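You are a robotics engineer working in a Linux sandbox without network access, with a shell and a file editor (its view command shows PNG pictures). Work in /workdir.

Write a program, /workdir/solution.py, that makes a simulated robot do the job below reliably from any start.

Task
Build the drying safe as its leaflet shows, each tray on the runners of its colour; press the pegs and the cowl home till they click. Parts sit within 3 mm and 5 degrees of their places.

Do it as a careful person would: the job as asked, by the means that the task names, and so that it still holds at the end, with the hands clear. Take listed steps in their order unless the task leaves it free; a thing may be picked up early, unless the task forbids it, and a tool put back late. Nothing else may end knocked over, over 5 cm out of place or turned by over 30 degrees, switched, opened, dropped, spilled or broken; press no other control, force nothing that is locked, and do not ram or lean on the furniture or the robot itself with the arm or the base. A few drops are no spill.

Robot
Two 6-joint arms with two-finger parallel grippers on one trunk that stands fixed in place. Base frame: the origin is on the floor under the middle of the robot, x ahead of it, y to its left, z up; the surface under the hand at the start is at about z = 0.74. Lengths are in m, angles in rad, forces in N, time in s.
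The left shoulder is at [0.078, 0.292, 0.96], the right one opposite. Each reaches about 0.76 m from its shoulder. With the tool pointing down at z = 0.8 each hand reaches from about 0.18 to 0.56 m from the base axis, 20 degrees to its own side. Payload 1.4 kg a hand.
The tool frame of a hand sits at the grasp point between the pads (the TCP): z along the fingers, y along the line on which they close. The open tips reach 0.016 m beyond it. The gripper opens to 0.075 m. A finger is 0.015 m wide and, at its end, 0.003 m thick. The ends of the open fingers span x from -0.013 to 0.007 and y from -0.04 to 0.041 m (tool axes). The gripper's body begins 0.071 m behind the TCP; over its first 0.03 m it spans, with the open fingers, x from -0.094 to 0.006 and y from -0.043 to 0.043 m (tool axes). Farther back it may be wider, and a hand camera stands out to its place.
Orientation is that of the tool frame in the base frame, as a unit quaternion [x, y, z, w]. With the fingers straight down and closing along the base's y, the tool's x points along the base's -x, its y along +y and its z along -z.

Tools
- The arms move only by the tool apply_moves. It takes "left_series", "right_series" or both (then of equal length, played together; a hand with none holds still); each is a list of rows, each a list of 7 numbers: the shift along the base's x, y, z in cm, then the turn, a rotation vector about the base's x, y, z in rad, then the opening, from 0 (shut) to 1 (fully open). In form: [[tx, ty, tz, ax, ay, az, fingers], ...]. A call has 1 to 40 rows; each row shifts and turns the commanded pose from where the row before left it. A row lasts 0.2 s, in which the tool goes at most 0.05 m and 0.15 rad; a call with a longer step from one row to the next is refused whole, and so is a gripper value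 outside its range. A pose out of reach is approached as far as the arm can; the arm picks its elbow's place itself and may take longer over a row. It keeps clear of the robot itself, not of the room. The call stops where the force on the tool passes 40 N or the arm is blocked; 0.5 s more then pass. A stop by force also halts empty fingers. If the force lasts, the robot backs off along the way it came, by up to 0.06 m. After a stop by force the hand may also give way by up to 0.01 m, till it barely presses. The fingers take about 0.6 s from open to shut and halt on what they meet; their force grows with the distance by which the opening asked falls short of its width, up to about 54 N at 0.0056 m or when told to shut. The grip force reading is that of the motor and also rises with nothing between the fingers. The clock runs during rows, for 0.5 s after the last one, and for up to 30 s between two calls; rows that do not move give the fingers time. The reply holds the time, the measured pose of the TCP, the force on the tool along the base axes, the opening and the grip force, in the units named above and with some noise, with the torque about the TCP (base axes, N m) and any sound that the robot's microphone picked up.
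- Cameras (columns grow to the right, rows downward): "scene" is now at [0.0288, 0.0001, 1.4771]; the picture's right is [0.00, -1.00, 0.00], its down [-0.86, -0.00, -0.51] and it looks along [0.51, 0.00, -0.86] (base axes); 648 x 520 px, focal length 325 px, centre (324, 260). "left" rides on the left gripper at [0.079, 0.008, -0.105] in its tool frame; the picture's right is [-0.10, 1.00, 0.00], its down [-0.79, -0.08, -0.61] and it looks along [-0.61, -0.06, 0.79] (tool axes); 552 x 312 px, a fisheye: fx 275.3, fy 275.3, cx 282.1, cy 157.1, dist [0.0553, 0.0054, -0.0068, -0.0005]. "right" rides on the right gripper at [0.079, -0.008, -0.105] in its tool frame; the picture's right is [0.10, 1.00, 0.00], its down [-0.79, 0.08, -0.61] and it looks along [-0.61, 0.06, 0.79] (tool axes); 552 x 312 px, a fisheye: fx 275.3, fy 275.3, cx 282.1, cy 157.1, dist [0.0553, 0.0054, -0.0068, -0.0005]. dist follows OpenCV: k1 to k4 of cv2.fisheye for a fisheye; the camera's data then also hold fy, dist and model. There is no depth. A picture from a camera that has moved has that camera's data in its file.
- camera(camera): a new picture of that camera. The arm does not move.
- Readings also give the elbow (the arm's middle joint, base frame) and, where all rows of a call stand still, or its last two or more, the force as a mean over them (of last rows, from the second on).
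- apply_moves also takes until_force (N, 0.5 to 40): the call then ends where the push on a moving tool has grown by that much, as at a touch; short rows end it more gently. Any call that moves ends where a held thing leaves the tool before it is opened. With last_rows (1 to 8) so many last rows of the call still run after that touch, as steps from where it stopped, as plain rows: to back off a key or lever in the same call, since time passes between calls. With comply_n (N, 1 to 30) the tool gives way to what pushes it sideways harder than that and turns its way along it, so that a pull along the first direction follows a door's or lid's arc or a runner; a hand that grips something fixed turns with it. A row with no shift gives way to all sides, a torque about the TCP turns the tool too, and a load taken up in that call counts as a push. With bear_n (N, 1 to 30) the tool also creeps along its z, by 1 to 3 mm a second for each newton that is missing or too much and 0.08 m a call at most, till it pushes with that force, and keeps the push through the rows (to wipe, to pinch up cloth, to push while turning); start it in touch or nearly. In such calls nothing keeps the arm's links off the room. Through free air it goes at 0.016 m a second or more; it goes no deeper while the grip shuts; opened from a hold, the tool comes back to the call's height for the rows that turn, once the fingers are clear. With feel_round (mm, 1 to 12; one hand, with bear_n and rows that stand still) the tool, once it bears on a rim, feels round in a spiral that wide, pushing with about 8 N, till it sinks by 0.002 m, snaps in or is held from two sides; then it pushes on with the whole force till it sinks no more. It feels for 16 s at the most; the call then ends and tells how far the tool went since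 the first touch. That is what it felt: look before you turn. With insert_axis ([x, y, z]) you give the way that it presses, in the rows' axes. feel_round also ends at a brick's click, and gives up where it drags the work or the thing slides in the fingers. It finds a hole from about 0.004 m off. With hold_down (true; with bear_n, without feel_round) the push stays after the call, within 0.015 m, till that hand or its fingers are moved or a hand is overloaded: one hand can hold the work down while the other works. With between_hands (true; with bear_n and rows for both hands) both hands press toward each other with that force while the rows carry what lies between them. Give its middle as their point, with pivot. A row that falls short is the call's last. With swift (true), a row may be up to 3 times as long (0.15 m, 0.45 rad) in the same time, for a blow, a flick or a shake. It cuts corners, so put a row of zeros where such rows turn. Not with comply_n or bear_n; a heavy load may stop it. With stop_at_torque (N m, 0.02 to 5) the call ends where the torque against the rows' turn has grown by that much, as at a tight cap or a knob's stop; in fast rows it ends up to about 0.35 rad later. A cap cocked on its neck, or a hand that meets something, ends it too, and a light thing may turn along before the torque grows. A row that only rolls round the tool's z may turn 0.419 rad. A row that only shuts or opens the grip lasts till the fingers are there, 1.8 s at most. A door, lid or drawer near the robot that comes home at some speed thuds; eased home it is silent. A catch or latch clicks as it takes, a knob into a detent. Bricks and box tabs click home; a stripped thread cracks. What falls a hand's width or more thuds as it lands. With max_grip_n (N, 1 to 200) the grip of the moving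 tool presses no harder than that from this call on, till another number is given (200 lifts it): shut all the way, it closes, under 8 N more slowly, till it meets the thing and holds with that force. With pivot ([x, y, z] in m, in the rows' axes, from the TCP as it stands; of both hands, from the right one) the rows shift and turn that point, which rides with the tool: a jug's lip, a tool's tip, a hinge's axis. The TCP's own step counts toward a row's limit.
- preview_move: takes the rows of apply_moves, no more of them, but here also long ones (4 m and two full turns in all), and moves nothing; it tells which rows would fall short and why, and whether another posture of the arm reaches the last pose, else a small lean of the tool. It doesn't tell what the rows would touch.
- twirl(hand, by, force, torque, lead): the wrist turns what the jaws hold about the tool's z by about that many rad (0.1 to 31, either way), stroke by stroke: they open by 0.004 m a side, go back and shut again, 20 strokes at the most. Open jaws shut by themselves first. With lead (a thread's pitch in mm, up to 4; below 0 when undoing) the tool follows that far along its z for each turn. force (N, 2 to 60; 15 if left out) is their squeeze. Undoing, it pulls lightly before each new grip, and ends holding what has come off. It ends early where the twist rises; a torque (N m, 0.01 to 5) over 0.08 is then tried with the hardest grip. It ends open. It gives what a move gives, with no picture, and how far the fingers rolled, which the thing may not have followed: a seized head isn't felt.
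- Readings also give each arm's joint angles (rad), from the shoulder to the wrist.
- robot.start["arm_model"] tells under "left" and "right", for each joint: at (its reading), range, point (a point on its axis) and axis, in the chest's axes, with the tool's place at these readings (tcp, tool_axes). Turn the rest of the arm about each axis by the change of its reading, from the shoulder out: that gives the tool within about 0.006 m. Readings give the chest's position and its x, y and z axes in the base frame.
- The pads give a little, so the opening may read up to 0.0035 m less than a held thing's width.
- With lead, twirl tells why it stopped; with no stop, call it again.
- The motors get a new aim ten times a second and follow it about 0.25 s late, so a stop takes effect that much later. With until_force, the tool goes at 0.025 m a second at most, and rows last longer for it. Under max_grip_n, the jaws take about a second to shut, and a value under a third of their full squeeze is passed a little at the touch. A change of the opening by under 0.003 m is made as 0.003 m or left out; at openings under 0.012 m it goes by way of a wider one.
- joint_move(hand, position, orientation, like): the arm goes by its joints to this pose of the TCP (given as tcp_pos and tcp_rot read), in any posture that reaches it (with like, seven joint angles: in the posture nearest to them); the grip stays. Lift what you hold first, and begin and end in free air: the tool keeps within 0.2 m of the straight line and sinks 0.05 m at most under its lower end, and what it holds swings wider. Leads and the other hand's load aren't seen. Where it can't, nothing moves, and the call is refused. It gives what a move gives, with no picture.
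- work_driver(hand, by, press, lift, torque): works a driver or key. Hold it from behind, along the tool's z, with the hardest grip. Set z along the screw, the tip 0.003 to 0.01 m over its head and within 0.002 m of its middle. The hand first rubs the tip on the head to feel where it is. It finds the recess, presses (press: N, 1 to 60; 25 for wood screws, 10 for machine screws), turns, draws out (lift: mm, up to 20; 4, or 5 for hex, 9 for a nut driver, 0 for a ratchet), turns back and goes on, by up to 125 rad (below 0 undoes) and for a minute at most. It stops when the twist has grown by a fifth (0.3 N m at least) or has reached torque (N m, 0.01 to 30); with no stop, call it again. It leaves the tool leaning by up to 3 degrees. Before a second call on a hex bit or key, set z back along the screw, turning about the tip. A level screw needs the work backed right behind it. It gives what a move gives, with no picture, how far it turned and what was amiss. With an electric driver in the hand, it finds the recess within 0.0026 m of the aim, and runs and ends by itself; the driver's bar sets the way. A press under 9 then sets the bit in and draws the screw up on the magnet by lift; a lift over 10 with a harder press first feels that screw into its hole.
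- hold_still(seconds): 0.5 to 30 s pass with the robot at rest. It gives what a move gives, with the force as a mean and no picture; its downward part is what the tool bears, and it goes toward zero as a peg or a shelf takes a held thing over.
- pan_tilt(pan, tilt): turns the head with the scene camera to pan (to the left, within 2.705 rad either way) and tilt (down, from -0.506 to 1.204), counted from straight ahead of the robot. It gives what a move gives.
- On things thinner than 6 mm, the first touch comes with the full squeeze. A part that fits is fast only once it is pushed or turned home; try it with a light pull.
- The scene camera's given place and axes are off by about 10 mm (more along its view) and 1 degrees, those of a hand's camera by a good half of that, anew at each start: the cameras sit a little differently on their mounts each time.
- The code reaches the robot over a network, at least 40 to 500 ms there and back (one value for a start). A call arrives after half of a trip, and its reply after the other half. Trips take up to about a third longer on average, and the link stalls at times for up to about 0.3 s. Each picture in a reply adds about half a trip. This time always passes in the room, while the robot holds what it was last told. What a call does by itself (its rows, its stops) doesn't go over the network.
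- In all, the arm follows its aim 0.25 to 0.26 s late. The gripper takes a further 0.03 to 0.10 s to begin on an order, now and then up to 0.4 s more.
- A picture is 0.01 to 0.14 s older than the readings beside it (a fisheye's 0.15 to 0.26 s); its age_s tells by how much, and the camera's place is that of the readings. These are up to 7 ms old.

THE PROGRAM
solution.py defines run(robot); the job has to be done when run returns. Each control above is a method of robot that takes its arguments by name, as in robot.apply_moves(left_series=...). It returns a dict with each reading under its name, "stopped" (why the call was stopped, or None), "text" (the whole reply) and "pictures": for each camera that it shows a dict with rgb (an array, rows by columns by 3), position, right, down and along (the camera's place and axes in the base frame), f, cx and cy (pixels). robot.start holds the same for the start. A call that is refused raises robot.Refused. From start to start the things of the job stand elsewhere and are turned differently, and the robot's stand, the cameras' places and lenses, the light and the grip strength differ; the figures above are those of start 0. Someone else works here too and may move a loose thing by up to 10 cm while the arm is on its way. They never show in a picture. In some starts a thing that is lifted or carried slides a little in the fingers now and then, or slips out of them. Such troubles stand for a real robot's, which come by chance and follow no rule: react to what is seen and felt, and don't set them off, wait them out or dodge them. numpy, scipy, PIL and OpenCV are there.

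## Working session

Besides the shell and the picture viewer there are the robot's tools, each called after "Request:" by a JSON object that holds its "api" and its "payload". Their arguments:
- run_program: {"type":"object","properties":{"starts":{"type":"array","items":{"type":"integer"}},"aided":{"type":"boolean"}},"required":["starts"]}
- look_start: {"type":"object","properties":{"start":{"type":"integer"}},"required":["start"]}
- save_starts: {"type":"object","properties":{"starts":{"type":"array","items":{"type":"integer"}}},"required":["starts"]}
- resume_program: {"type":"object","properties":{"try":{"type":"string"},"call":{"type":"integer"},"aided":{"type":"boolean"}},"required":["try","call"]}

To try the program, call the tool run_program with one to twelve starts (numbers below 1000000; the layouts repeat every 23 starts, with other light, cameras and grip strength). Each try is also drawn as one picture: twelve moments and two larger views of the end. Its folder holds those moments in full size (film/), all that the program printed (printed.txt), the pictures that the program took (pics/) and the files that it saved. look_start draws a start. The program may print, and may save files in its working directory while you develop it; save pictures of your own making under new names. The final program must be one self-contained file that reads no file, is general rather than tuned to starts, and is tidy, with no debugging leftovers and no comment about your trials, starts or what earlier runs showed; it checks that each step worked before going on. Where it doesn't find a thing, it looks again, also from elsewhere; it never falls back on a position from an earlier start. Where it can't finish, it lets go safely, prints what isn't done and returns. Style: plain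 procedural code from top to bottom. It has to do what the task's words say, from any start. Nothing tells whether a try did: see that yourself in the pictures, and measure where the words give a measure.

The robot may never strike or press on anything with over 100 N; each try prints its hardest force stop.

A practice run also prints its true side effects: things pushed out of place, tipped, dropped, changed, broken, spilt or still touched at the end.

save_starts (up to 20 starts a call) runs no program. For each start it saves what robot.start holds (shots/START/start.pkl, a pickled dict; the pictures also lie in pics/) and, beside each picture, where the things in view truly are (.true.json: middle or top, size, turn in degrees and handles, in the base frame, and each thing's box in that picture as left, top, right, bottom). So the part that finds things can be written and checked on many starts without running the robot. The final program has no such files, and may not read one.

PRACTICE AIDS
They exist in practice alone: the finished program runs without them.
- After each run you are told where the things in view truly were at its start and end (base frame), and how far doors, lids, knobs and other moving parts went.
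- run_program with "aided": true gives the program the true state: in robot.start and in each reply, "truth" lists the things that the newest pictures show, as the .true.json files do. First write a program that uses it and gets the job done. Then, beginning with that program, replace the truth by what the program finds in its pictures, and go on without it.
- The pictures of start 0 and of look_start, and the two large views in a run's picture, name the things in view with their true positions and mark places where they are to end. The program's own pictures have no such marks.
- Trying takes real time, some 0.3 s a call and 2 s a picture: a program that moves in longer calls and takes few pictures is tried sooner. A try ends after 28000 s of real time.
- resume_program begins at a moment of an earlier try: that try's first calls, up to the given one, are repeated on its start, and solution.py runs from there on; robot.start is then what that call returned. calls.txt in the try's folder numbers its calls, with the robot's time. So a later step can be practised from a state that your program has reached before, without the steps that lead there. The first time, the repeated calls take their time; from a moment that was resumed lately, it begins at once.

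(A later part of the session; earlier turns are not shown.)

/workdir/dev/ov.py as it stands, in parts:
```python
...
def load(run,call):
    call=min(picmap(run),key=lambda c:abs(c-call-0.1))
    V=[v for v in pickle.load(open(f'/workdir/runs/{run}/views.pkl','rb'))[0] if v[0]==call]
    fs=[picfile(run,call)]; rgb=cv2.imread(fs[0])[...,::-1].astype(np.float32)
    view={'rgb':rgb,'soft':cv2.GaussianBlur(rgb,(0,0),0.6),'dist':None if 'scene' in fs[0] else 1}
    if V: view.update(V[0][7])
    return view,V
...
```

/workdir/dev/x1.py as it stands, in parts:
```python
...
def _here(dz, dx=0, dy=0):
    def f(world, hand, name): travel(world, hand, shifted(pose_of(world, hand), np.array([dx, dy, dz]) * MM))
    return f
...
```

```bash
cd /workdir && cat src/f_arm.py
```

```text
# ---------------------------------------------------------------- the arms' geometry

JOINTS = [0, 1, 3, 4, 5, 6]
LINK_WEIGHTS = np.array([0, 14, 10, 5, 4, 7])
WANDER = spread(0.8, 0.2)
HALF_PLAY = np.array([2.5, 6, 6, 5, 2.5, 3]) * 1e-3
STIFFNESS = np.array([80, 80, 80, 10, 10, 10])
LEVERS = np.array([0.6, 0.6, 0.45, 0.27, 0.2, 0.12])
LEAST_BEND = 0.42
RISE, CEILING = 0.012, 1.07


def set_up_arm(world, start, hand):
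    model = start["arm_model"][hand]
    chest = pose(start["chest position"], Rotation.from_matrix(np.array(start["chest axes"]).T).as_matrix())
    low, high = np.array(model["range"])[JOINTS].T
    arm = {"at": np.array(model["at"])[JOINTS], "low": low, "high": high,
           "points": carry(chest, np.array(model["point"])[JOINTS]),
           "axes": unit(np.array(model["axis"])[JOINTS]) @ chest[:3, :3].T,
           "tool": chest @ pose(model["tcp"], Rotation.from_matrix(np.array(model["tool_axes"]).T).as_matrix()),
           "grip": 1.0, "adrift": False,
           "lag": np.r_[np.zeros(6), HALF_PLAY], "lag doubt": np.diag(np.r_[HALF_PLAY, 0.4 * HALF_PLAY] ** 2)}
    world["arms"][hand] = arm
    read_arm(arm, start, hand)
    arm["aim"] = arm["q"]
    believe(world, hand + " shoulder", pose(arm["points"][0]), spread(4, 0.5))
    believe(world, hand + " joints", np.zeros(12), np.diag(np.r_[[0.035] * 6, 0, 0.005, 0.005, 0.02, 0.02, 0.05] ** 2))
    believe(world, hand + " tool", pose(), spread(3, 0.4))
    believe(world, hand + " wander", pose(), WANDER)
    believe(world, hand + " mount", MOUNTS[hand], spread([4, 4, 7], 0.35))


def forward(arm, q):
    """The tool's pose at these joint angles, its step per joint angle, and the weight that each joint bears."""
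    T, points, axes = np.eye(4), np.zeros((7, 3)), np.zeros((6, 3))
    for j, (point, axis, angle) in enumerate(zip(arm["points"], arm["axes"], q - arm["at"])):
        points[j], axes[j], R = T[:3, :3] @ point + T[:3, 3], T[:3, :3] @ axis, turn(axis * angle)
        T = T @ pose(point - R @ point, R)
    T = T @ arm["tool"]
    points[6] = carry(T, (-0.03, 0, -0.09))
    jac = np.vstack([(np.cross(axes, T[:3, 3] - points[:6]) @ T[:3, :3]).T, (axes @ T[:3, :3]).T])
    moments = np.cumsum((LINK_WEIGHTS[:, None] * (points[:6] + points[1:]) / 2)[::-1], 0)[::-1]
    lever = moments - np.cumsum(LINK_WEIGHTS[::-1])[::-1, None] * points[:6]
    return T, jac, axes[:, 1] * lever[:, 0] - axes[:, 0] * lever[:, 1]


def read_arm(arm, reply, hand):
    """Takes over a reply's readings; the tool's place sharpens the rounded joint angles."""
    q = np.array(reply[hand + "_joint angles"])[JOINTS]
    T, jac, _ = forward(arm, q)
    off = gap(T, pose(reply[hand + "_tcp_pos"], Rotation.from_quat(reply[hand + "_tcp_rot"]).as_matrix()))
    weighted = jac.T @ inv(spread(0.1, 0.06))
    arm["q"] = q + np.linalg.solve(weighted @ jac + np.eye(6) / 5e-4 ** 2, weighted @ off)
    arm["opening"], arm["force"] = reply[hand + "_opening"], np.array(reply[hand + "_ft_force"])


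def true_joints(world, hand, q):
    """Joint angles as they truly are when they read q, and the weights that bend them."""
    errors, load = world["values"][hand + " joints"], forward(world["arms"][hand], q)[2]
    return q + errors[:6] + errors[6:] * load, load


def tool_link(world, hand, q=None):
    arm = world["arms"][hand]
    angles, load = true_joints(world, hand, arm["q"] if q is None else q)
    T, steps, _ = forward(arm, angles)
    T, jac = fixed(world, pose(-arm["points"][0]) @ T)
    jac[:, world["slots"][hand + " joints"]] = np.c_[steps, steps * load]
    return chain(linked(world, hand + " shoulder"), (T, jac), linked(world, hand + " tool"), linked(world, hand + " wander"))


def meets_trunk(arm, q, margin):
    """Whether the hand's camera, which stands out toward the robot, comes too near the plate that carries the arms or
    the arm's own shoulder."""
    camera = carry(forward(arm, q)[0], (0.086, 0, -0.114))
    if camera[2] < 0.885:
        return camera[0] < 0.181 + margin and camera[2] > 0.77
    return camera[2] < 1.03 and norm((camera - arm["points"][0])[:2]) < 0.082 + margin


def joints_for(world, hand, target, q=None, margin=0.03):
    """The joint readings near q at which the tool truly is at the target; None if that is out of reach."""
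    arm, values = world["arms"][hand], world["values"]
    target = pose(arm["points"][0]) @ inv(values[hand + " shoulder"]) @ target @ inv(values[hand + " tool"] @ values[hand + " wander"])
    low, high = arm["low"] + margin, arm["high"] - margin
    low[2] = LEAST_BEND + 2 * margin
    scale = np.r_[1, 1, 1, 0.2, 0.2, 0.2]
    q, last = np.array([0, 0.6, 1.2, 0.5, 1.57, 0]) if q is None else q, np.inf
    for attempt in range(40):
        T, jac, _ = forward(arm, true_joints(world, hand, q)[0])
        off, jac = gap(T, target) * scale, jac * scale[:, None]
        if norm(off) < 2e-5:
            return None if meets_trunk(arm, q, 0.15 * margin) else q
        if attempt > 8 and norm(off) > 0.97 * last:
            break
        step, last = np.linalg.solve(jac.T @ jac + 1e-5 * np.eye(6), jac.T @ off), norm(off)
        q = np.clip(q + step * min(1, 0.35 / np.abs(step).max()), low, high)
    return None


def strain(world, hand, target):
    """How awkward a pose is for an arm: 0 with the elbow and wrist well bent, infinite out of reach."""
    q = joints_for(world, hand, target, margin=0.05)
    if q is None:
        return np.inf
    arm = world["arms"][hand]
    to_limit = np.minimum(q - arm["low"], arm["high"] - q).min()
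    return max(0, 0.95 - q[2]) + 2 * max(0, 0.25 - to_limit)


def tool_pose(position, yaw, pitch):
    """A tool pose with the fingers leaning by pitch from straight down toward the direction yaw, in degrees."""
    return pose(position, turn((0, 0, yaw * DEG)) @ turn((0, np.pi - pitch * DEG, 0)))


def shifted(T, shift):
    return pose(shift) @ T


def raised(T, height):
    return shifted(T, (0, 0, height))


def straight_path(world, hand, q, target):
    """Joint angles along the straight line from where q puts the tool to the target; None if it leaves the reach."""
    start = tool_link(world, hand, q)[0]
    step, path = gap(start, target), [q]
    n = int(max(norm(step[:3]) / 0.012, norm(step[3:]) / 0.1)) + 1
    for k in range(1, n + 1):
        path.append(joints_for(world, hand, nudge(start, step * k / n), path[-1], margin=0.01))
        if path[-1] is None:
            return None


def clearance(world, hand, T, opening, ignore=()):
    """How far the hand and its load, with the tool at T, are from the bench, the things and the other hand."""
    points = [hand_shape(hand, round(opening / MM))["points"]]
    points += [carry(world["values"][name], shape_of(world, name)["points"][::5]) for name in children(world, hand)]
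    points = carry(T, np.vstack(points))
    return min(points[:, 2].min() - BENCH, distance_to_things(world, points, [hand, *children(world, hand), *ignore]))


def distance_to_things(world, points, ignore):
    """How far points are from the nearest hand or thing, up to 0.05 m; below 0 if one lies inside."""
    nearest = 0.05
    for part, place in surroundings(world, ignore):
        local = carry(inv(place), points)
        low, high = bounds(part)
        local = local[((local > low.min(0) - nearest) & (local < high.max(0) + nearest)).all(1)][:, None]
        if len(local):
            outside = np.maximum(low - local, local - high)
            nearest = min(nearest, (norm(np.maximum(outside, 0), axis=-1) + np.minimum(outside.max(-1), 0)).min())
    return nearest


def shape_of(world, name):
    if name in HANDS:
        return hand_shape(name, round(world["arms"][name]["opening"] / MM))
    return SHAPES[kind_of(name)]


def surroundings(world, ignore):
    """Shapes and poses of the hands and all known things but those to ignore."""
    return [(shape_of(world, name), pose_of(world, name)) for name in [*HANDS, *world["things"]] if name not in ignore]


# ---------------------------------------------------------------- moving

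def take_reply(world, reply):
    for hand, arm in world["arms"].items():
        before = arm["q"]
        read_arm(arm, reply, hand)
        moved = norm(arm["q"] - before)
        if moved > 0.002:
            kept = 0.97 * np.exp(-1.5 * moved)
            T, jac = linked(world, hand + " wander")
            rebase(world, hand + " wander", (nudge(pose(), kept * gap(pose(), T)), kept * jac))
            loosen(world, hand + " wander", (1 - kept ** 2) * WANDER)
            arm["lag doubt"][:6, :6] += np.diag((HALF_PLAY * min(1, 0.1 + 1.5 * moved)) ** 2)
    world["clicked"] |= any(word in reply["text"] for word in ("snap", "click"))


def send(world, hand, aims, **options):
    """Commands one row for each set of joint angles. Tells whether all of them were played."""
    arm = world["arms"][hand]
    for first in range(0, len(aims), 40):
        chunk = aims[first:first + 40]
        poses = [forward(arm, q)[0] for q in [arm["aim"], *chunk]]
        rows = [[*(100 * (B[:3, 3] - A[:3, 3])), *turn_vector(B[:3, :3] @ A[:3, :3].T), arm["grip"]]
                for A, B in zip(poses[:-1], poses[1:])]
        try:
            reply = world["robot"].apply_moves(**{hand + "_series": np.round(rows, 6).tolist()}, **options)
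        except world["robot"].Refused:
            return False
        take_reply(world, reply)
        if reply["stopped"] or "out of reach" in reply["text"]:
            arm["aim"], arm["adrift"] = arm["q"], True
            return False
        arm["aim"] = chunk[-1]
    return True


def paced(arm, path, stride):
    """Joint angles row by row along a path, easing in and out, with the tool going at most stride a row."""
    poses = [forward(arm, q)[0] for q in path]
    steps = np.array([gap(A, B) for A, B in zip(poses[:-1], poses[1:])])
    rows = np.maximum(norm(steps[:, :3], axis=1) / stride, norm(steps[:, 3:], axis=1) / min(0.12, 6 * stride))
    rows = np.r_[0, np.cumsum(np.maximum(rows, np.abs(np.diff(path, axis=0)).max(1) / 0.2) + 1e-9)]
    n = int(np.ceil(1.25 * rows[-1])) + 1
    t = np.linspace(0, 1, n + 1)
    share = 0.6 * t + 0.4 * t * t * (3 - 2 * t)
    return np.array([np.interp(share * rows[-1], rows, joint) for joint in np.transpose(path)]).T


def follow(world, hand, paths, stride, free=True, **options):
    """Moves along paths of joint angles. Each joint is led by the lag that its weight and friction are known to cause;
    a move through free air improves that knowledge."""
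    arm = world["arms"][hand]
    aims = []
    for path in paths:
        way, rows = np.zeros(6), paced(arm, path, stride)
        for last, q in zip(rows[:-1], rows[1:]):
            way = np.clip(way + (q - last) / 7e-4, -1, 1)
            aims.append(np.clip(q + arm["lag"][:6] + way * arm["lag"][6:], arm["low"] + 0.002, arm["high"] - 0.002))
    lead_in = paced(arm, [arm["aim"], aims[0]], 0.035)[1:-1] if norm(aims[0] - arm["aim"]) > 0.06 else []
    done = send(world, hand, [*lead_in, *aims, aims[-1], aims[-1]], **options)
    slid = np.abs(way) == 1
    if done and free and arm["adrift"]:
        arm["aim"], arm["adrift"] = arm["q"] + arm["lag"][:6] + way * arm["lag"][6:], False
    elif done and free and slid.any() and norm(gap(forward(arm, arm["q"])[0], forward(arm, rows[-1])[0])[:3]) < 0.02:
        spreading = inv(forward(arm, arm["q"])[1])[slid]
        noise = spreading @ spread(0.4, 0.12) @ spreading.T + 1e-6 * np.eye(slid.sum())
        seen = np.c_[np.eye(6), np.diag(way)][slid]
        gain = arm["lag doubt"] @ seen.T @ inv(seen @ arm["lag doubt"] @ seen.T + noise)
        arm["lag"] = arm["lag"] + gain @ ((arm["aim"] - arm["q"])[slid] - seen @ arm["lag"])
        arm["lag doubt"] = arm["lag doubt"] - gain @ seen @ arm["lag doubt"]
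    return done


def line(world, hand, targets, stride=0.015, **options):
    """Moves the tool in straight lines through the targets. Tells whether it was within reach and nothing stopped it."""
    paths, q = [], world["arms"][hand]["q"]
    for target in targets:
        paths.append(straight_path(world, hand, q, target))
        if paths[-1] is None:
            return False
        q = paths[-1][-1]
    return follow(world, hand, paths, stride, **options)


def arrive(world, hand, target, tolerance):
    """Goes straight to a target and corrects till the tool is within the tolerance, which grows with each try."""
    for attempt in range(6):
        if not line(world, hand, [target]):
            return False
        if norm(gap(pose_of(world, hand), target)[:3]) < tolerance * (1 + attempt / 4):
            return True
    return False


def room_at(world, hand, q):
    return clearance(world, hand, tool_link(world, hand, q)[0], world["arms"][hand]["opening"])


def way_up(world, hand, q, height):
    """Joint angles with which the tool rises from q toward a height, step by step: straight up while the arm reaches,
    else also drawing back along the fingers or toward the shoulder, where that brings it no nearer to anything."""
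    T, path = tool_link(world, hand, q)[0], [q]
    back, inward = -unit(T[:3, 2] * (1, 1, 0)), unit((world["arms"][hand]["points"][0] - T[:3, 3]) * (1, 1, 0))
    while T[2, 3] < height - RISE / 2:
        for aside in (0 * back, 0.6 * back, 1.2 * back, inward, 2.5 * inward):
            higher = shifted(T, RISE * (aside + (0, 0, 1)))
            q = joints_for(world, hand, higher, path[-1], margin=0.02)
            if q is not None and (not aside.any() or room_at(world, hand, q) > min(room_at(world, hand, path[-1]), 0.01) - MM):
                break
        else:
            break
        T = higher
        path.append(q)


def rise(world, hand, by, stride=0.015, **options):
    """Lifts the hand. Tells whether it got that high."""
    path = way_up(world, hand, world["arms"][hand]["q"], pose_of(world, hand)[2, 3] + by)
    return len(path) > 1 and follow(world, hand, [path], stride, **options) and len(path) > by / RISE


def room_across(world, hand, start, end, floor):
    """The least clearance on the direct way between two sets of joint angles; it gives up once below the floor."""
    length, share, room = np.abs(end - start) @ LEVERS + 1e-6, 0, np.inf
    while room > floor:
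        q = start + min(share, 1) * (end - start)
        here = -1 if share and meets_trunk(world["arms"][hand], q, 0) else room_at(world, hand, q)
        room = min(room, here)
        if share >= 1:
            break
        share += max(here, 0.004) / length
    return room


def travel(world, hand, target):
    """Takes the hand up, across and down to a target, no higher than it needs to keep clear of things."""
    goal = joints_for(world, hand, target)
    if goal is None:
        return False
    heights = pose_of(world, hand)[2, 3], target[2, 3]
    ups = [way_up(world, hand, q, CEILING) for q in (world["arms"][hand]["q"], goal)]
    best, paths = 0.001, None
    for height in np.arange(min(heights), max(CEILING, *heights) + RISE, 2 * RISE):
        up, down = (path[:1 + max(0, round((height - z) / RISE))] for path, z in zip(ups, heights))
        room = room_across(world, hand, up[-1], down[-1], best)
        if room > best:
            across = np.linspace(up[-1], down[-1], int(np.abs(down[-1] - up[-1]).max() / 0.06) + 2)
            best, paths = room + MM, [path for path in (up, across, down[::-1]) if len(path) > 1]
        if room > 0.018:
            break
    return paths is not None and follow(world, hand, paths, 0.03 if children(world, hand) else 0.042)


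def push(world, hand, point, force, stride):
    """Bends the soft joints so that the tool, which is held up at this point, bears straight down on it with this force,
    and eases them again in the same call."""
    arm, T = world["arms"][hand], pose_of(world, hand)
    local = T[:3, :3].T @ (0, 0, -force)
    jac = forward(arm, true_joints(world, hand, arm["q"])[0])[1]
    bend = jac.T @ np.r_[local, np.cross(carry(inv(T), point), local)] / STIFFNESS
    rest = arm["q"] + arm["lag"][:6]
    aim = np.clip(rest + bend + np.clip(bend / 0.01, -1, 1) * arm["lag"][6:], arm["low"] + 0.01, arm["high"] - 0.01)
    n = int(norm(gap(forward(arm, rest)[0], forward(arm, aim)[0]) / [1, 1, 1, 3, 3, 3]) / stride) + 2
    rows = [*np.linspace(arm["aim"], aim, n + 1)[1:], *[aim] * (3 if stride < 0.045 else 1), *np.linspace(aim, rest, n + 1)[1:], rest]
    return send(world, hand, rows, swift=stride > 0.045)


def set_grip(world, hand, opening):
    """Opens or shuts the fingers to a width in m."""
    arm = world["arms"][hand]
    if abs(arm["grip"] - opening / FULL_OPENING) > 1e-3:
        arm["grip"] = opening / FULL_OPENING
        send(world, hand, [arm["aim"]] * 3)


def park(world, hand):
    """Takes a hand to its own side, out of the scene camera's view of the bench."""
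    place = tool_pose((0.31, 0.37 * HANDS[hand], 1.0), 0, 20)
    return norm(gap(pose_of(world, hand), place)[:3]) < 0.025 or travel(world, hand, place)
```

```bash
cd /workdir && cat src/d_parts.py src/e_belief.py; cat dev/faults.py dev/x1.py dev/build.py dev/hooks.py
```

```text
# ---------------------------------------------------------------- the kit and the hand, in mm

BENCH = 0.74
RUNNERS = (23.7, 53.8, 83.8)
BASE_TOP, POST_TOP, GROOVE, CORNER = 13.2, 113.9, 66.1, 67.5
SCREEN_HEIGHT, ROOF_TOP, COLLAR_TOP, PEG_SHAFT = 99.0, 7.8, 23.8, 20.0
STAND_SLOTS, STAND_FLOOR = (54, 18, -18, -54), 10.0
SIDES = (1, -1)


def frame_shape():
    boxes, dowels, holes = [(-82.8, 82.8, -82.8, 82.8, 0, BASE_TOP, 0)], [], []
    for sx in SIDES:
        for sy in SIDES:
            for x0, x1, y0, y1 in ((60.1, 75, 60.1, 75), (55.1, 62.6, 55.1, 62.6), (55.1, 60.1, 69.6, 75),
                                   (69.6, 75, 55.1, 60.1)):
                boxes.append((sx * x0, sx * x1, sy * y0, sy * y1, BASE_TOP, POST_TOP, 0))
            if sx == sy:
                holes.append((sx * CORNER, sy * CORNER, POST_TOP, 4.1))
            else:
                dowels.append((sx * CORNER, sy * CORNER, [(POST_TOP, 3.8), (POST_TOP + 9.2, 3.8), (POST_TOP + 11.7, 2.3)], 0))
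    for paint, z in enumerate(RUNNERS, 1):
        for s in SIDES:
            boxes += [(-59.8, 59.8, s * 45.1, s * 55.1, z - 4.7, z, paint),
                      (-55.1, 55.1, s * 55.1, s * 60.1, z - 4.7, z + 7, paint),
                      (59.8, 61.8, s * 45.1, s * 55.1, z - 4.7, z + 7, paint)]
    return shape(boxes, dowels, holes)


def tray_shape():
    boxes = [(-58, 58, -54, 54, 0, 0.3, 2), (-39.7, 39.7, -5.8, 5.8, 0.3, 23, 1)]
    for s in SIDES:
        boxes += [(-58, 58, s * 49.1, s * 54, 0, 12.8, 1), (s * 53.1, s * 58, -54, 54, 0, 12.8, 1)]
    return shape(boxes)


def screen_shape():
    boxes = [(-59, 59, -3, 3, 0, 11.8, 1), (-59, 59, -3, 3, SCREEN_HEIGHT - 11.8, SCREEN_HEIGHT, 1)]
    return shape(boxes + [(s * 48.1, s * 59, -3, 3, 0, SCREEN_HEIGHT, 1) for s in SIDES])


def stand_shape():
    ends = [75] + [y + s * 3.6 for y in STAND_SLOTS for s in SIDES] + [-75]
    combs = [(s * 27.3, s * 42.7, y0, y1, STAND_FLOOR, 36, 1) for s in SIDES for y0, y1 in zip(ends[::2], ends[1::2])]
    return shape([(-45, 45, -75, 75, 0, STAND_FLOOR, 1)] + combs)


def roof_shape():
    spigot = (0, 0, [(ROOF_TOP, 18), (COLLAR_TOP, 18), (COLLAR_TOP + 0.01, 13.9), (34, 13.9)], 2)
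    holes = [(a * CORNER, b * CORNER, ROOF_TOP, 4.2) for a in SIDES for b in SIDES] + [(0, 0, 34, 10.8)]
    return shape([(-80, 80, -80, 80, 0, ROOF_TOP, 1)], [spigot], holes)


SHAPES = {
    "frame": frame_shape(), "tray": tray_shape(), "screen": screen_shape(), "stand": stand_shape(), "roof": roof_shape(),
    "block": shape([(-20, 20, -42.5, 42.5, 0, 22, 1)]),
    "peg": shape(lathes=[(0, 0, [(0, 2.5), (1.3, 3.45), (PEG_SHAFT - 0.01, 3.45), (PEG_SHAFT, 7.7), (33, 7.7), (36, 5.4)], 1)], step=1.5),
    "cowl": shape(lathes=[(0, 0, [(0, 18.5), (12, 18.5), (17.29, 18.5), (17.3, 21), (19.9, 21), (30.5, 0.1)], 1)], step=1.5),
}

MOUNTS = {"left": pose(np.array([79.13, 7.88, -105.41]) * MM, turn(np.array([-28.42, -31.37, 91.78]) * DEG)),
          "right": pose(np.array([79.2, -7.73, -104.04]) * MM, turn(np.array([-30.56, -27.7, 81.1]) * DEG))}
HANDS = {"left": 1, "right": -1}
FULL_OPENING = 0.075
FINGER_TIP = [(6.5, 7.3, -11.1), (6, 5.6, 0), (6.2, 2.6, 16), (6.2, 0, 16), (-5.4, 0, 16.1), (-22.1, 0, -5)]
FINGERS = ([(-40, 24.7, -65.8), (4, 24.7, -66.1), (5.9, 23.6, -49.5), *FINGER_TIP, (-35.2, 0, -29)],
           [(-40, 25.4, -60.6), (5.9, 25.4, -60.5), (6.5, 25, -52.9), *FINGER_TIP, (-45.1, 0, -40)])
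RACK = [(4, -11, -61.3), (4, -33, -61.3)]


def on_finger(points, side, opening):
    """Tool-frame places, in m, of points given in mm from the pad of the finger on this side."""
    return (np.array(points, float) * MM + [0, opening / 2, 0]) * [1, side, 1]


def finger_shape(hand, opening):
    """The outlines of a hand's fingers as its own camera sees them."""
    side = HANDS[hand]
    lines = [on_finger(FINGERS[0], side, opening), on_finger(RACK, side, opening), on_finger(FINGERS[1], -side, opening)]
    points, along = [], []
    for line in lines:
        for a, b in zip(line[:-1], line[1:]):
            n = max(2, int(norm(b - a) / MM))
            points.append(a + (np.arange(n)[:, None] + 0.5) / n * (b - a))
            along.append(np.tile(unit(b - a), (n, 1)))
    points = np.vstack(points)
    return {"low": [], "lathes": [], "points": points, "along": np.vstack(along), "out": 0 * points}


def finger_mask(view, hand, mount, opening):
    """The pixels of a hand camera that its own gripper covers."""
    side = HANDS[hand]
    back = [(6.3, 0, 16), (6.3, 2.6, 16), (6.3, 7.3, -11), (6.3, 24, -50), (6.3, 25, -66), (6.3, 0, -66)]
    faces = [on_finger([(4, 25, -61), (4, -37, -61), (4, -37, -85), (4, 25, -85)], side, opening),
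             on_finger([(4, 42, -70), (4, -42, -70), (4, -42, -95), (4, 42, -95)], 1, 0)]
    for s, finger in zip((side, -side), FINGERS):
        faces += [on_finger(finger + [(-55, 0, -55)], s, opening), on_finger(back, s, opening)]
    mask = np.zeros(view["rgb"].shape[:2], np.uint8)
    for face in faces:
        rim = np.vstack([np.linspace(a, b, 6) for a, b in zip(face, np.roll(face, 1, 0))])
        cv2.fillPoly(mask, [np.round(project(view, carry(inv(mount), rim))).astype(np.int32)], 1)
    return cv2.dilate(mask, np.ones((5, 5), np.uint8)) > 0


@functools.lru_cache(maxsize=None)
def hand_shape(hand, opening_mm):
    """Boxes round the fingers, the gripper's body, the wrist and the camera on its rod."""
    half, y = opening_mm / 2, 8 * HANDS[hand]
    boxes = [(-94, 6, -43, 43, -101, -62, 0), (-80, -8, -36, 36, -205, -101, 0),
             (66, 104, y - 14, y + 14, -132, -96, 0), (-8, 66, y - 8, y + 8, -145, -112, 0)]
    for s in SIDES:
        for far, thick, z0, z1 in ((-12, 4.2, 8, 16), (-18, 5.6, 0, 8), (-26, 7.3, -11, 0), (-35, 13, -24, -11),
                                   (-44, 19, -37, -24), (-55, 25, -62, -37)):
            boxes.append((far, 6.3, s * half, s * (half + thick), z0, z1, 0))
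    return shape(boxes, step=7.0)


# ---------------------------------------------------------------- what is believed about arms, cameras and things
#
# One Kalman filter holds every uncertain pose. A link is a pose with its derivative by the filter's state.

def believe(world, name, value, cov):
    """Enters a pose or a vector afresh, independent of all else."""
    if name not in world["slots"]:
        world["slots"][name] = slice(len(world["cov"]), len(world["cov"]) + len(cov))
        world["cov"] = np.pad(world["cov"], (0, len(cov)))
    slot = world["slots"][name]
    world["cov"][slot] = world["cov"][:, slot] = 0
    world["cov"][slot, slot] = cov
    world["values"][name] = value


def loosen(world, name, cov):
    slot = world["slots"][name]
    world["cov"][slot, slot] += cov


def fixed(world, T):
    return T, np.zeros((6, len(world["cov"])))


def linked(world, name):
    T, jac = fixed(world, world["values"][name])
    jac[:, world["slots"][name]] = np.eye(6)
    return T, jac


def chain(*links):
    T, jac = links[0]
    for B, more in links[1:]:
        T, jac = T @ B, adjoint(inv(B)) @ jac + more
    return T, jac


def backward(link):
    return inv(link[0]), -adjoint(link[0]) @ link[1]


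def doubt(world, link):
    return link[1] @ world["cov"] @ link[1].T


def rebase(world, name, link):
    """Makes an entry stand for a link, with all its correlations."""
    slot, rows, own = world["slots"][name], link[1] @ world["cov"], doubt(world, link)
    world["cov"][slot], world["cov"][:, slot] = rows, rows.T
    world["cov"][slot, slot] = own
    world["values"][name] = link[0]


def surprise(world, link, step, noise):
    return step @ np.linalg.solve(doubt(world, link) + noise, step)


def learn(world, link, step, noise):
    """Takes in the measurement that a link lies this step from where it is believed."""
    rows = link[1] @ world["cov"]
    gain = np.linalg.solve(doubt(world, link) + noise, rows).T
    cov = world["cov"] - gain @ rows
    world["cov"] = (cov + cov.T) / 2
    change = gain @ step
    for name, slot in world["slots"].items():
        value = world["values"][name]
        world["values"][name] = nudge(value, change[slot]) if value.ndim == 2 else value + change[slot]


def kind_of(name):
    return name.split()[-1]


def holder_of(world, name):
    """The hand or thing that carries a thing; None if it lies on the bench."""
    return world["things"].get(name, {}).get("parent")


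def link_of(world, name):
    """The link from the base frame to a hand's tool or to a thing; None stands for the base frame itself."""
    if name is None:
        return fixed(world, pose())
    if name in HANDS:
        return tool_link(world, name)
    return chain(link_of(world, holder_of(world, name)), linked(world, name))


def pose_of(world, name):
    return link_of(world, name)[0]


def relative(world, name, other):
    """The link from another thing or hand to this one."""
    return chain(backward(link_of(world, other)), link_of(world, name))


def put(world, name, parent, T, cov):
    """Notes that a thing is at T in its parent's axes; the parent None is the base frame."""
    world["things"].setdefault(name, {})["parent"] = parent
    believe(world, name, T, cov)


def children(world, parent):
    return [name for name, thing in world["things"].items() if thing["parent"] == parent]

# ======== recovery tests: the hand lets go on purpose ========
def _drop(world, hand, name):
    L("FAULT drop", name, pose_of(world, name)[:3, 3] * 1e3)
    set_grip(world, hand, GRIPS[kind_of(name)]["open"] * MM); send(world, hand, [world["arms"][hand]["aim"]] * 3)
    world["arms"][hand]["opening"] = 0.0
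def _over(what, dx, dy, dz):
    def f(world, hand, name):
        P = pose_of(world, what)[:3, 3] + np.array([dx, dy, dz]) * MM
        travel(world, hand, flat(*P, yaw_of(pose_of(world, name))) @ inv(world["values"][name]))
    return f
def _entry(x):
    def f(world, hand, name):
        seat = world["errands"][name]["seat"]; entry = seat @ TRAY_ENTRY
        travel(world, hand, tool_for(world, name, shifted(entry, (-0.02, 0, 0.004)))); observe(world, name, [hand]); align(world, hand, name, entry, [hand])
        if x: advance(world, hand, name, shifted(entry, (x * MM, 0, 0)), 0.006)
    return f
def _hover(world, hand, name):
    travel(world, hand, tool_for(world, name, raised(world["errands"][name]["seat"], DEPTHS[kind_of(name)] + HOVER)))
def _here(dz, dx=0, dy=0):
    def f(world, hand, name): travel(world, hand, shifted(pose_of(world, hand), np.array([dx, dy, dz]) * MM))
    return f
_insert = insert
def insert(world, hand, name, attempt):
    if DEV["step"] in FAULTS:
        world["clicked"] = False
        FAULTS.pop(DEV["step"])(world, hand, name); _drop(world, hand, name); return False
    return _insert(world, hand, name, attempt)

# ======== recovery tests: the hand lets go on purpose ========
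def _drop(world, hand, name):
    L("FAULT drop", name, pose_of(world, name)[:3, 3] * 1e3)
    set_grip(world, hand, GRIPS[kind_of(name)]["open"] * MM); send(world, hand, [world["arms"][hand]["aim"]] * 3)
    world["arms"][hand]["opening"] = 0.0
def _over(what, dx, dy, dz):
    def f(world, hand, name):
        P = pose_of(world, what)[:3, 3] + np.array([dx, dy, dz]) * MM
        travel(world, hand, flat(*P, yaw_of(pose_of(world, name))) @ inv(world["values"][name]))
    return f
def _entry(x):
    def f(world, hand, name):
        seat = world["errands"][name]["seat"]; entry = seat @ TRAY_ENTRY
        travel(world, hand, tool_for(world, name, shifted(entry, (-0.02, 0, 0.004)))); observe(world, name, [hand]); align(world, hand, name, entry, [hand])
        if x: advance(world, hand, name, shifted(entry, (x * MM, 0, 0)), 0.006)
    return f
def _hover(world, hand, name):
    travel(world, hand, tool_for(world, name, raised(world["errands"][name]["seat"], DEPTHS[kind_of(name)] + HOVER)))
def _here(dz, dx=0, dy=0):
    def f(world, hand, name): travel(world, hand, shifted(pose_of(world, hand), np.array([dx, dy, dz]) * MM))
    return f
_insert = insert
def insert(world, hand, name, attempt):
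    if DEV["step"] in FAULTS:
        world["clicked"] = False
        FAULTS.pop(DEV["step"])(world, hand, name); _drop(world, hand, name); return False
    return _insert(world, hand, name, attempt)
FAULTS = {"root tray": _over("flower tray", 30, 85, 70), "leaf tray": _entry(0), "flower tray": _entry(60), "left screen": _hover, "roof": _hover, "back peg": _hover, "cowl": _hover}
"""build.py final | dev [stop=TITLE] [resume=runs/.../ck_x.pkl] [extra=file]"""
import sys,glob,pickle
o=dict(a.split('=',1) for a in sys.argv[2:])
s=''.join(open(f).read() for f in sorted(glob.glob('/workdir/src/*.py')))
if sys.argv[1]=='dev':
    r=open(o['resume'],'rb').read() if 'resume' in o else None
    if r: print('resume at call',pickle.loads(r)[1])
    s+=f"\nSTOP = {o.get('stop')!r}\nRESUME = {r!r}\n"
    s+=open('/workdir/dev/hooks.py').read()
    if 'extra' in o: s+=open(o['extra']).read()
compile(s,'solution.py','exec'); open('/workdir/solution.py','w').write(s)


# ======== development hooks ========
import pickle, time, os
np.set_printoptions(precision=1, suppress=True, linewidth=200)
DEV = {"calls": 0, "log": open("log.txt", "w"), "views": [], "t0": time.time(), "clock": 0, "truth": None, "moves": [], "depth": 0}
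def L(*a): print(f"[{DEV['calls']}|{DEV['clock']:.0f}]", "  " * DEV["depth"], *a, file=DEV["log"], flush=True)
def mmdeg(s): return (np.asarray(s) * np.r_[[1e3] * 3, [1 / DEG] * 3]).round(1)
class Spy:
    def __init__(s, r): s.r = r; s.start = r.start; s.Refused = r.Refused
    def __getattr__(s, n):
        f = getattr(s.r, n)
        def g(**k):
            DEV["calls"] += 1
            try: r = f(**k)
            except Exception as e: L("REFUSED", n, e); raise
            DEV["clock"] = r.get("clock", DEV["clock"]); DEV["truth"] = r.get("truth") or DEV["truth"]
            if n != "camera":
                DEV["reply"] = r
                extra = [x for x in r["text"].split("\n") if not x.startswith(("left_", "right_", "chest", "head", "clock", "left joints", "right joints", "stops so far"))]
                if extra: L("TEXT", extra)
            return r
        return g
def wrap(name, after=None, before=None):
    f = globals()[name]
    def g(*a, **k):
        if before: before(*a, **k)
        DEV["depth"] += bool(before); r = f(*a, **k); DEV["depth"] -= bool(before)
        if after: after(r, *a, **k)
        return r
    globals()[name] = g
def _snap(r, world, camera): r["call"] = DEV["calls"]
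def _measure(r, world, view, link, part, slack, others, shown=None): DEV["m"] = (r, link[0], surprise(world, link, r[0], r[1]), part)
def _see(r, world, view, name, least=0):
    (step, noise, q), T, chi, part = DEV["m"]
    L("see", view["camera"][0], name, "OK" if r else "NO", f"q{q:.2f} chi{chi:.0f}", mmdeg(step), "sd", mmdeg(np.sqrt(np.diag(noise))).clip(0, 99))
    DEV["views"].append((view["call"], view["camera"], name, T, nudge(T, step), q, r, {k: view[k] for k in ("f", "cx", "cy", "dist")}, children(world, name) if name in ("stand", "block") else None))
def _follow(r, world, hand, paths, stride, free=True, **k):
    arm = world["arms"][hand]; A, B = forward(arm, paths[-1][-1])[0], forward(arm, arm["q"])[0]; S = forward(arm, paths[0][0])[0]
    e = np.r_[B[:3, 3] - A[:3, 3], turn_vector(B[:3, :3] @ A[:3, :3].T)]
    L("move", hand[0], "" if r else "STOPPED", (A[:3, 3] * 1e3).round(), "by", (A[:3, 3] - S[:3, 3]) * 1e3, "err", mmdeg(e), "F", arm["force"], f"op{arm['opening']*1e3:.1f}")
    DEV["moves"].append((hand, paths[0][0], paths[-1][-1], arm["q"], arm["aim"], arm["lag"], free))
def _off(world, name, local): return mmdeg(gap(local, on_site(world, name)))
wrap("snap", _snap); wrap("measure", _measure); wrap("see", _see); wrap("follow", _follow)
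wrap("calibrate_mount", lambda r, world, hand: L("mount", hand, r, round(DEV["m"][0][2], 2), mmdeg(gap(MOUNTS[hand], world["values"][hand + " mount"]))))
wrap("plan_grip", lambda r, world, hand, name, *a, **k: L("plan", hand, name, r and ((r[0][:3, 3] * 1e3), "pitch", round(np.degrees(np.arccos(-r[0][2, 2]))), "yaw", round(np.degrees(np.arctan2(-r[0][0, 1], r[0][1, 1]))))))
wrap("align", lambda r, world, hand, name, local, *a: L("=align", r, _off(world, name, local), round(misfit(world, name, local), 1)), lambda *a: L("align"))
wrap("advance", lambda r, world, hand, name, local, *a: L("=advance", round(r * 1e3, 1), _off(world, name, local)))
wrap("observe", lambda r, world, name, *a: L("=observe", r, name, mmdeg(gap(pose(), on_site(world, name))), "sd", (np.sqrt(np.diag(doubt(world, relative(world, name, site_of(world, name))))) * np.r_[[1e3] * 3, [57] * 3]).round(2).tolist()))
wrap("spot", lambda r, world, view, name, *a: L("spot", view["camera"], name, [(round(s, 2), *(T[:2, 3] * 1e3).round().tolist(), round(yaw_of(T) / DEG)) for s, T in r]))
for _n in ("travel", "watch", "rise", "line"): wrap(_n, lambda r, *a, _n=_n, **k: None if r else L(_n, "FAILED"))
for _n in ("find", "take", "grasp", "let_go", "set_grip", "lose", "set_down", "move_aside", "is_seated"): wrap(_n, lambda r, world, *a, _n=_n, **k: r is None or L("=" + _n, r), lambda world, *a, _n=_n, **k: L(_n, *[x for x in a if isinstance(x, (str, float, int))]))
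wrap("push", lambda r, world, hand, point, force, stride: L("push", r, force, "F", world["arms"][hand]["force"], "tcp", pose_of(world, hand)[:3, 3] * 1e3, "pitch", round(np.degrees(np.arccos(-pose_of(world, hand)[2, 2])), 1), f"op{world['arms'][hand]['opening']*1e3:.1f}"))
for _n in ("lower_in", "slide_in"): wrap(_n, lambda r, world, *a, _n=_n, **k: L("=" + _n, r), lambda world, *a, _n=_n, **k: L(_n))
def save(world, tag):
    pickle.dump(({k: v for k, v in world.items() if k != "robot"}, DEV["calls"]), open(f"ck_{tag}.pkl".replace(" ", "_"), "wb"))
def run(robot):
    spy = Spy(robot)
    try:
        if RESUME:
            world, DEV["calls"] = pickle.loads(RESUME); world["robot"] = spy
            world.setdefault("fallen", set()); world.setdefault("clicked", False)
        else: world = set_up(spy); world["done"] = []
        titles = ["survey", *PLACES]
        for title in titles[len(world["done"]):]:
            if title == STOP: break
            save(world, title); L("#### STEP", title, f"real {time.time() - DEV['t0']:.0f}s cpu {time.process_time():.0f}s"); DEV["step"] = title
            if not (survey(world) if title == "survey" else fill(world, title)): break
            world["done"].append(title)
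        clear_hands(world)
        print("Not done:", titles[len(world["done"]):])
        save(world, "end"); L("END", len(world["done"]), f"real {time.time() - DEV['t0']:.0f}s cpu {time.process_time():.0f}s")
    finally:
        pickle.dump((DEV["views"], DEV["moves"]), open("views.pkl", "wb"))
```

```bash
cd /workdir && cat src/a_geometry.py src/c_edges.py && python - <<'E'
import pickle
for s in (2,3,5,6,7,10):
    d=pickle.load(open(f'shots/{s}/start.pkl','rb')); print(s,d['left_tcp_pos'],d['right_tcp_pos'])
E
```

```text
import functools

import cv2
import numpy as np
from scipy.ndimage import gaussian_filter1d
from scipy.spatial.transform import Rotation

inv = np.linalg.inv
norm = np.linalg.norm
MM = 0.001
DEG = np.pi / 180


# ---------------------------------------------------------------- poses

def turn(vector):
    """Rotation matrix of a rotation vector."""
    return cv2.Rodrigues(np.asarray(vector, float))[0]


def turn_vector(matrix):
    return Rotation.from_matrix(matrix).as_rotvec()


def pose(position=(0, 0, 0), rotation=None):
    T = np.eye(4)
    T[:3, 3] = position
    if rotation is not None:
        T[:3, :3] = rotation
    return T


def flat(x, y, z, yaw=0.0):
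    return pose((x, y, z), turn((0, 0, yaw)))


def yaw_of(T):
    return np.arctan2(T[1, 0] - T[0, 1], T[0, 0] + T[1, 1])


def nudge(T, step):
    """T shifted by step[:3] and turned by step[3:], both in its own axes."""
    return T @ pose(step[:3], turn(step[3:]))


def gap(A, B):
    """The step with which nudge takes A to B."""
    D = inv(A) @ B
    return np.r_[D[:3, 3], turn_vector(D[:3, :3])]


def carry(T, points):
    return np.asarray(points) @ T[:3, :3].T + T[:3, 3]


def unit(v):
    return v / (norm(v, axis=-1, keepdims=True) + 1e-12)


def spread(shift, angle):
    """Covariance of a pose from standard deviations in mm and degrees."""
    return np.diag(np.r_[np.ones(3) * shift * MM, np.ones(3) * angle * DEG] ** 2)


def adjoint(T):
    """Maps a step in the axes of A @ T to the same motion as a step in the axes of A."""
    R, t = T[:3, :3], T[:3, 3]
    return np.block([[R, np.cross(t, R.T).T], [np.zeros((3, 3)), R]])


# ---------------------------------------------------------------- cameras

def project(lens, points):
    """Pixels of points that are given in the camera's axes."""
    x, y, z = points[..., 0], points[..., 1], points[..., 2]
    if lens["dist"] is None:
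        scale = lens["f"] / np.maximum(z, 1e-3)
    else:
        r = np.hypot(x, y) + 1e-9
        t = np.minimum(np.arctan2(r, z), 1.45)
        k, t2 = lens["dist"], t * t
        scale = lens["f"] * t * (1 + t2 * (k[0] + t2 * (k[1] + t2 * (k[2] + t2 * k[3])))) / r
    return np.stack([x * scale + lens["cx"], y * scale + lens["cy"]], -1)


def sight_lines(lens, pixels):
    """Unit rays, in the camera's axes, through pixels."""
    x = (pixels[..., 0] - lens["cx"]) / lens["f"]
    y = (pixels[..., 1] - lens["cy"]) / lens["f"]
    if lens["dist"] is None:
        return unit(np.stack([x, y, np.ones_like(x)], -1))
    r = np.hypot(x, y) + 1e-9
    t, k = r.copy(), lens["dist"]
    for _ in range(6):
        t2 = t * t
        t = r / (1 + t2 * (k[0] + t2 * (k[1] + t2 * (k[2] + t2 * k[3]))))
    return np.stack([x / r * np.sin(t), y / r * np.sin(t), np.cos(t)], -1)


def sample(image, pixels):
    """Bilinear values of an image at an (n, m, 2) array of pixels."""
    return cv2.remap(image, pixels.astype(np.float32), None, cv2.INTER_LINEAR, borderMode=cv2.BORDER_REPLICATE)


def within(image, pixels, margin=0):
    h, w = image.shape[:2]
    u, v = pixels[..., 0], pixels[..., 1]
    return (u >= margin) & (u <= w - 1 - margin) & (v >= margin) & (v <= h - 1 - margin)


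def read_picture(picture):
    """A picture with its lens and the camera's pose as given."""
    axes = np.array([picture["right"], picture["down"], picture["along"]], float).T
    rgb = np.asarray(picture["rgb"], np.float32)
    return {"f": picture["f"], "cx": picture["cx"] - 0.5, "cy": picture["cy"] - 0.5, "dist": picture.get("dist"),
            "given": pose(picture["position"], Rotation.from_matrix(axes).as_matrix()),
            "rgb": rgb, "soft": cv2.GaussianBlur(rgb, (0, 0), 0.6)}


# ---------------------------------------------------------------- fitting shapes to pictures

def shape(boxes=(), lathes=(), holes=(), step=2.0):
    """A part made of boxes (x0, x1, y0, y1, z0, z1, paint), upright lathed pieces (x, y, [(z, radius), ...], paint)
    and round holes (x, y, z, radius), all in mm, with points along its edges."""
    blocks = np.array([b[:6] for b in boxes], float).reshape(-1, 3, 2)
    low, high = blocks.min(2) * MM, blocks.max(2) * MM
    paints = np.array([b[6] for b in boxes], int)
    lathes = [(np.array([x, y]) * MM, np.array(profile, float) * MM, paint) for x, y, profile, paint in lathes]
    eye, points, along, out = np.eye(3), [], [], []
    corners = np.array([(1, 1), (-1, 1), (-1, -1), (1, -1)])
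    for lo, hi in zip(low, high):
        for a in range(3):
            b, c = (a + 1) % 3, (a + 2) % 3
            n = max(1, int((hi[a] - lo[a]) / (step * MM)))
            around = corners[:, :1] * eye[b] + corners[:, 1:] * eye[c]
            for sign in around:
                p = (lo + hi) / 2 + sign * (hi - lo) / 2 + np.outer((np.arange(n) + 0.5) / n - 0.5, eye[a]) * (hi - lo)
                probes = (p[:, None] + around * 0.1 * MM)[:, :, None]
                fill = (((probes > low) & (probes < high)).all(-1) * (paints + 1)).max(-1)
                smooth = ((fill == fill[:, [1, 0, 3, 2]]).all(1)) | ((fill == fill[:, [3, 2, 1, 0]]).all(1))
                keep = ~smooth & (fill == 0).any(1)
                points.append(p[keep])
                along.append(np.tile(eye[a], (keep.sum(), 1)))
                out.append(unit((fill[keep] == 0) @ around))
    circles = [(np.r_[c, z], r) for c, profile, _ in lathes for z, r in profile if r > MM]
    for centre, r in circles + [(np.array(h[:3]) * MM, h[3] * MM) for h in holes]:
        a = np.linspace(0, 2 * np.pi, max(12, int(2 * np.pi * r / (0.7 * step * MM))), endpoint=False)
        radial = np.c_[np.cos(a), np.sin(a), 0 * a]
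        points.append(centre + r * radial)
        along.append(np.cross(eye[2], radial))
        out.append(radial + eye[2] * 0.7)
    return {"low": low, "high": high, "paints": paints, "lathes": lathes, "step": step * MM,
            "points": np.vstack(points), "along": np.vstack(along), "out": np.vstack(out)}


def blocked(part, points, eye):
    """Which points have the part between them and the eye; all in the part's axes."""
    ray = eye - points
    hit = np.zeros(len(points), bool)
    if len(part["low"]):
        near, far = 0.0, 1.0
        for a in range(3):
            rate = (1 / np.where(np.abs(ray[:, a]) < 1e-9, 1e-9, ray[:, a]))[:, None]
            t0, t1 = (part["low"][:, a] - points[:, a, None]) * rate, (part["high"][:, a] - points[:, a, None]) * rate
            near, far = np.maximum(near, np.minimum(t0, t1)), np.minimum(far, np.maximum(t0, t1))
        hit |= (near < far).any(1)
    way = unit(ray)
    for centre, profile, _ in part["lathes"]:
        middle = np.r_[centre, (profile[0, 0] + profile[-1, 0]) / 2]
        size = np.hypot(profile[:, 1].max(), profile[-1, 0] - middle[2])
        t = ((middle - points) * way).sum(1)
        close = np.flatnonzero(norm(points + way * t[:, None] - middle, axis=1) < size)
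        t = np.maximum(t[close, None] + np.linspace(-size, size, 50), 0)
        p = points[close, None] + way[close, None] * t[..., None]
        radius = np.interp(p[..., 2], profile[:, 0], profile[:, 1], left=0, right=0)
        hit[close] |= (norm(p[..., :2] - centre, axis=-1) < radius).any(1)
    return hit


def outlines(part, eye):
    """Points, directions and outward directions of the part's edges, with the flanks of its lathed pieces."""
    points, along, out = [part["points"]], [part["along"]], [part["out"]]
    for centre, profile, _ in part["lathes"]:
        d = eye[:2] - centre
        for (z0, r0), (z1, r1) in zip(profile[:-1], profile[1:]):
            if z1 - z0 < 0.5 * MM:
                continue
            slope = (r1 - r0) / (z1 - z0)
            cosine = (r0 + slope * (eye[2] - z0)) / (norm(d) + 1e-9)
            if abs(cosine) > 0.98:
                continue
            n = max(1, int(np.hypot(z1 - z0, r1 - r0) / (0.6 * part["step"])))
            s = ((np.arange(n) + 0.5) / n)[:, None]
            for side in (-1, 1):
                a = np.arctan2(d[1], d[0]) + side * np.arccos(cosine)
                radial = np.array([np.cos(a), np.sin(a), 0])
                p0, p1 = np.r_[centre, z0] + r0 * radial, np.r_[centre, z1] + r1 * radial
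                points.append(p0 + s * (p1 - p0))
                along.append(np.tile(unit(p1 - p0), (n, 1)))
                out.append(np.tile(unit(radial - [0, 0, slope]), (n, 1)))
    return np.vstack(points), np.vstack(along), np.vstack(out)


def seen_edges(view, part, T, others=()):
    """The edge points of a part at pose T (camera's axes) that show in a view, and their directions."""
    eye = inv(T)[:3, 3]
    points, along, out = outlines(part, eye)
    pixels = project(view, carry(T, points))
    keep = within(view["rgb"], pixels, 3) & (carry(T, points)[:, 2] > 0.02)
    keep &= norm(np.cross(along, unit(eye - points)), axis=1) > 0.15
    if "hidden" in view:
        keep[keep] = ~view["hidden"][tuple(np.round(pixels[keep, ::-1]).astype(int).T)]
    lifted = points + 0.25 * MM * out
    keep[keep] = ~blocked(part, lifted[keep], eye)
    for other, place in others:
        keep[keep] = ~blocked(other, carry(inv(place) @ T, lifted[keep]), inv(place)[:3, 3])
    return points[keep], along[keep]


def edge_geometry(view, T, points, along):
    """Pixels and normals of edge points, and how far each moves along its normal for a step of the pose."""
    p = carry(T, points)
    pixels = project(view, p)
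    rate = np.stack([(project(view, p + T[:3, a] * 1e-5) - pixels) * 1e5 for a in range(3)], -1)
    tangent = unit((rate * along[:, None]).sum(-1))
    normals = np.c_[-tangent[:, 1], tangent[:, 0]]
    shift = (rate * normals[..., None]).sum(1)
    return pixels, normals, np.c_[shift, np.cross(points, shift)]


def edge_peaks(view, pixels, normals, reach):
    """Offsets and firmness (0 where there is none) of the picture's edges along each normal, every half pixel."""
    s = np.arange(-2 * reach - 1, 2 * reach + 2) / 2
    lines = pixels[:, None] + normals[:, None] * s[:, None]
    tangent = np.c_[normals[:, 1], -normals[:, 0]][:, None]
    tones = sum(sample(view["soft"], lines + k * tangent) for k in (-1.3, 0, 1.3)) / 3
    change = tones[:, 2:] - tones[:, :-2]
    grey = change.mean(-1, keepdims=True)
    e = np.sqrt(grey[..., 0] ** 2 + 3 * ((change - grey) ** 2).mean(-1))
    a, b, c = e[:, :-2], e[:, 1:-1], e[:, 2:]
    contrast = b / (tones[:, 2:-2].mean(-1) + 30)
    peak = (b > a) & (b >= c) & (contrast > 0.018) & within(view["rgb"], lines[:, 2:-2], 2)
    offsets = s[2:-2] + peak * 0.25 * (c - a) / np.maximum(2 * b - a - c, 1e-9)
    return offsets, peak * contrast ** 2 / (contrast ** 2 + 0.055 ** 2)


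def best_steps(view, T, points, along, cov, rng, count):
    """The likeliest steps from T, found by annealed random search over how well the edges agree."""
    pixels, normals, jac = edge_geometry(view, T, points, along)
    root = np.linalg.cholesky(cov + 1e-14 * np.eye(6))
    moves = jac @ root
    sigma = max(np.sqrt((moves ** 2).sum(1).mean()), 0.5)
    reach = int(np.clip(3.5 * sigma, 5, 45))
    _, firm = edge_peaks(view, pixels, normals, reach)
    first = np.arange(len(points))[:, None] * firm.shape[1]
    values, vectors = np.linalg.eigh(moves.T @ moves / len(points))
    z = np.c_[np.zeros(6), rng.normal(size=(6, 1500))]
    blur = np.clip(sigma / 3, 1.0, 4.0)
    while True:
        table = gaussian_filter1d(firm, 2 * blur, axis=1, mode="constant") * 5 * blur
        table = np.tanh(table)
        table = (table - gaussian_filter1d(table, 8 * blur, axis=1)).ravel()
        stride = vectors / np.sqrt(values / blur ** 2 + 3)
        for _ in range(3):
            index = np.clip(np.rint(2 * (moves @ z + reach) - 1), 0, firm.shape[1] - 1).astype(int)
            score = table[first + index].sum(0) / np.sqrt(len(points)) - 0.06 * (z ** 2).sum(0)
            z = z[:, np.argsort(-score)]
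            kept = []
            left = np.ones(z.shape[1], bool)
            while left.any() and len(kept) < 12:
                kept.append(z[:, np.argmax(left)])
                left &= (values[:, None] * (vectors.T @ (z - kept[-1][:, None])) ** 2).sum(0) > (1.5 * blur) ** 2
            kept = np.array(kept).T
            z = np.c_[kept, np.repeat(kept, 50, 1) + 0.6 * stride @ rng.normal(size=(6, 50 * kept.shape[1]))]
        if blur <= 1.0:
            return (root @ kept[:, :count]).T
        blur = max(1.0, blur / 1.7)


def settle(view, T, points, along, prior, cov):
    """Draws the pose to the nearest edges. Returns it with its information matrix and the matches' firmness."""
    weight = inv(cov + 1e-14 * np.eye(6))
    rows = np.arange(len(points))
    for width in (2.0, 1.5, 1.2, 0.9, 0.7, 0.7):
        pixels, normals, jac = edge_geometry(view, T, points, along)
        offsets, firm = edge_peaks(view, pixels, normals, 5)
        like = firm * np.exp(-0.5 * (offsets / width) ** 2)
        best = like.argmax(1)
        w, r = like[rows, best], offsets[rows, best]
        info = (jac.T * w) @ jac
        T = nudge(T, np.linalg.solve(info + weight, (jac.T * w) @ r + weight @ gap(T, prior)))
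    return T, info, w, r


def fit(view, part, prior, cov, others=()):
    """The pose of a part in the camera's axes, near a prior with this covariance; None if too little of it shows."""
    rng = np.random.default_rng(0)
    points, along = seen_edges(view, part, prior, others)
    if len(points) < 15:
        return None
    some = rng.permutation(len(points))[:450]
    best = None
    for step in best_steps(view, prior, points[some], along[some], cov, rng, 4):
        T, _, w, _ = settle(view, nudge(prior, step), points[some], along[some], prior, cov)
        off = gap(prior, T)
        score = w.sum() / np.sqrt(len(w)) - 0.06 * off @ np.linalg.solve(cov + 1e-14 * np.eye(6), off)
        if best is None or score > best[0]:
            best = score, T
    points, along = seen_edges(view, part, best[1], others)
    if len(points) < 15:
        return None
    T, info, w, r = settle(view, best[1], points, along, prior, cov)
    return {"pose": T, "info": info, "quality": w.mean(), "count": len(w)}


def bounds(part):
    """Low and high corners of boxes that enclose a part."""
    low = [np.r_[centre - profile[:, 1].max(), profile[0, 0]] for centre, profile, _ in part["lathes"]]
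    high = [np.r_[centre + profile[:, 1].max(), profile[-1, 0]] for centre, profile, _ in part["lathes"]]
    return np.array([*part["low"], *low]), np.array([*part["high"], *high])


def joined(part, other, shift):
    """A part together with another one that stands shifted in its axes."""
    both = {key: np.vstack([part[key], other[key] + shift]) for key in ("low", "high", "points")}
    both.update({key: np.vstack([part[key], other[key]]) for key in ("along", "out")})
    lathes = [(centre + shift[:2], profile + [shift[2], 0], paint) for centre, profile, paint in other["lathes"]]
    return {**part, **both, "lathes": part["lathes"] + lathes}
2 [0.2994, 0.1496, 1.0125] [0.2733, -0.4519, 1.0108]
3 [0.2804, 0.1801, 1.0124] [0.2722, -0.4472, 1.0117]
5 [0.2495, 0.479, 1.0115] [0.2735, -0.4447, 1.0116]
6 [0.2518, 0.4761, 1.0119] [0.2719, -0.4482, 1.0101]
7 [0.2529, 0.4736, 1.012] [0.2712, -0.449, 1.0094]
10 [0.2606, 0.4683, 1.0122] [0.2656, -0.4603, 1.0112]
```

```bash
cd /workdir && cp dev/faults.py dev/x1.py && cat >> dev/x1.py <<'E'
FAULTS = {}
_SETS = {0.2994: {"roof": _hover, "back peg": _hover, "cowl": _hover},
         0.2804: {"left screen": _hover},
         0.2495: {"front screen": _here(10, 0, -20)},
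         0.2518: {"cowl": _here(15, 10, 0), "front peg": _hover},
         0.2529: {"back peg": _here(10, 45, 0)}}
_set_up = set_up
def set_up(robot):
    x = robot.start["left_tcp_pos"][0]
    FAULTS.update(_SETS[min(_SETS, key=lambda k: abs(k - x))])
    return _set_up(robot)
E
python dev/build.py dev extra=dev/x1.py
```

```text
(no output)
```

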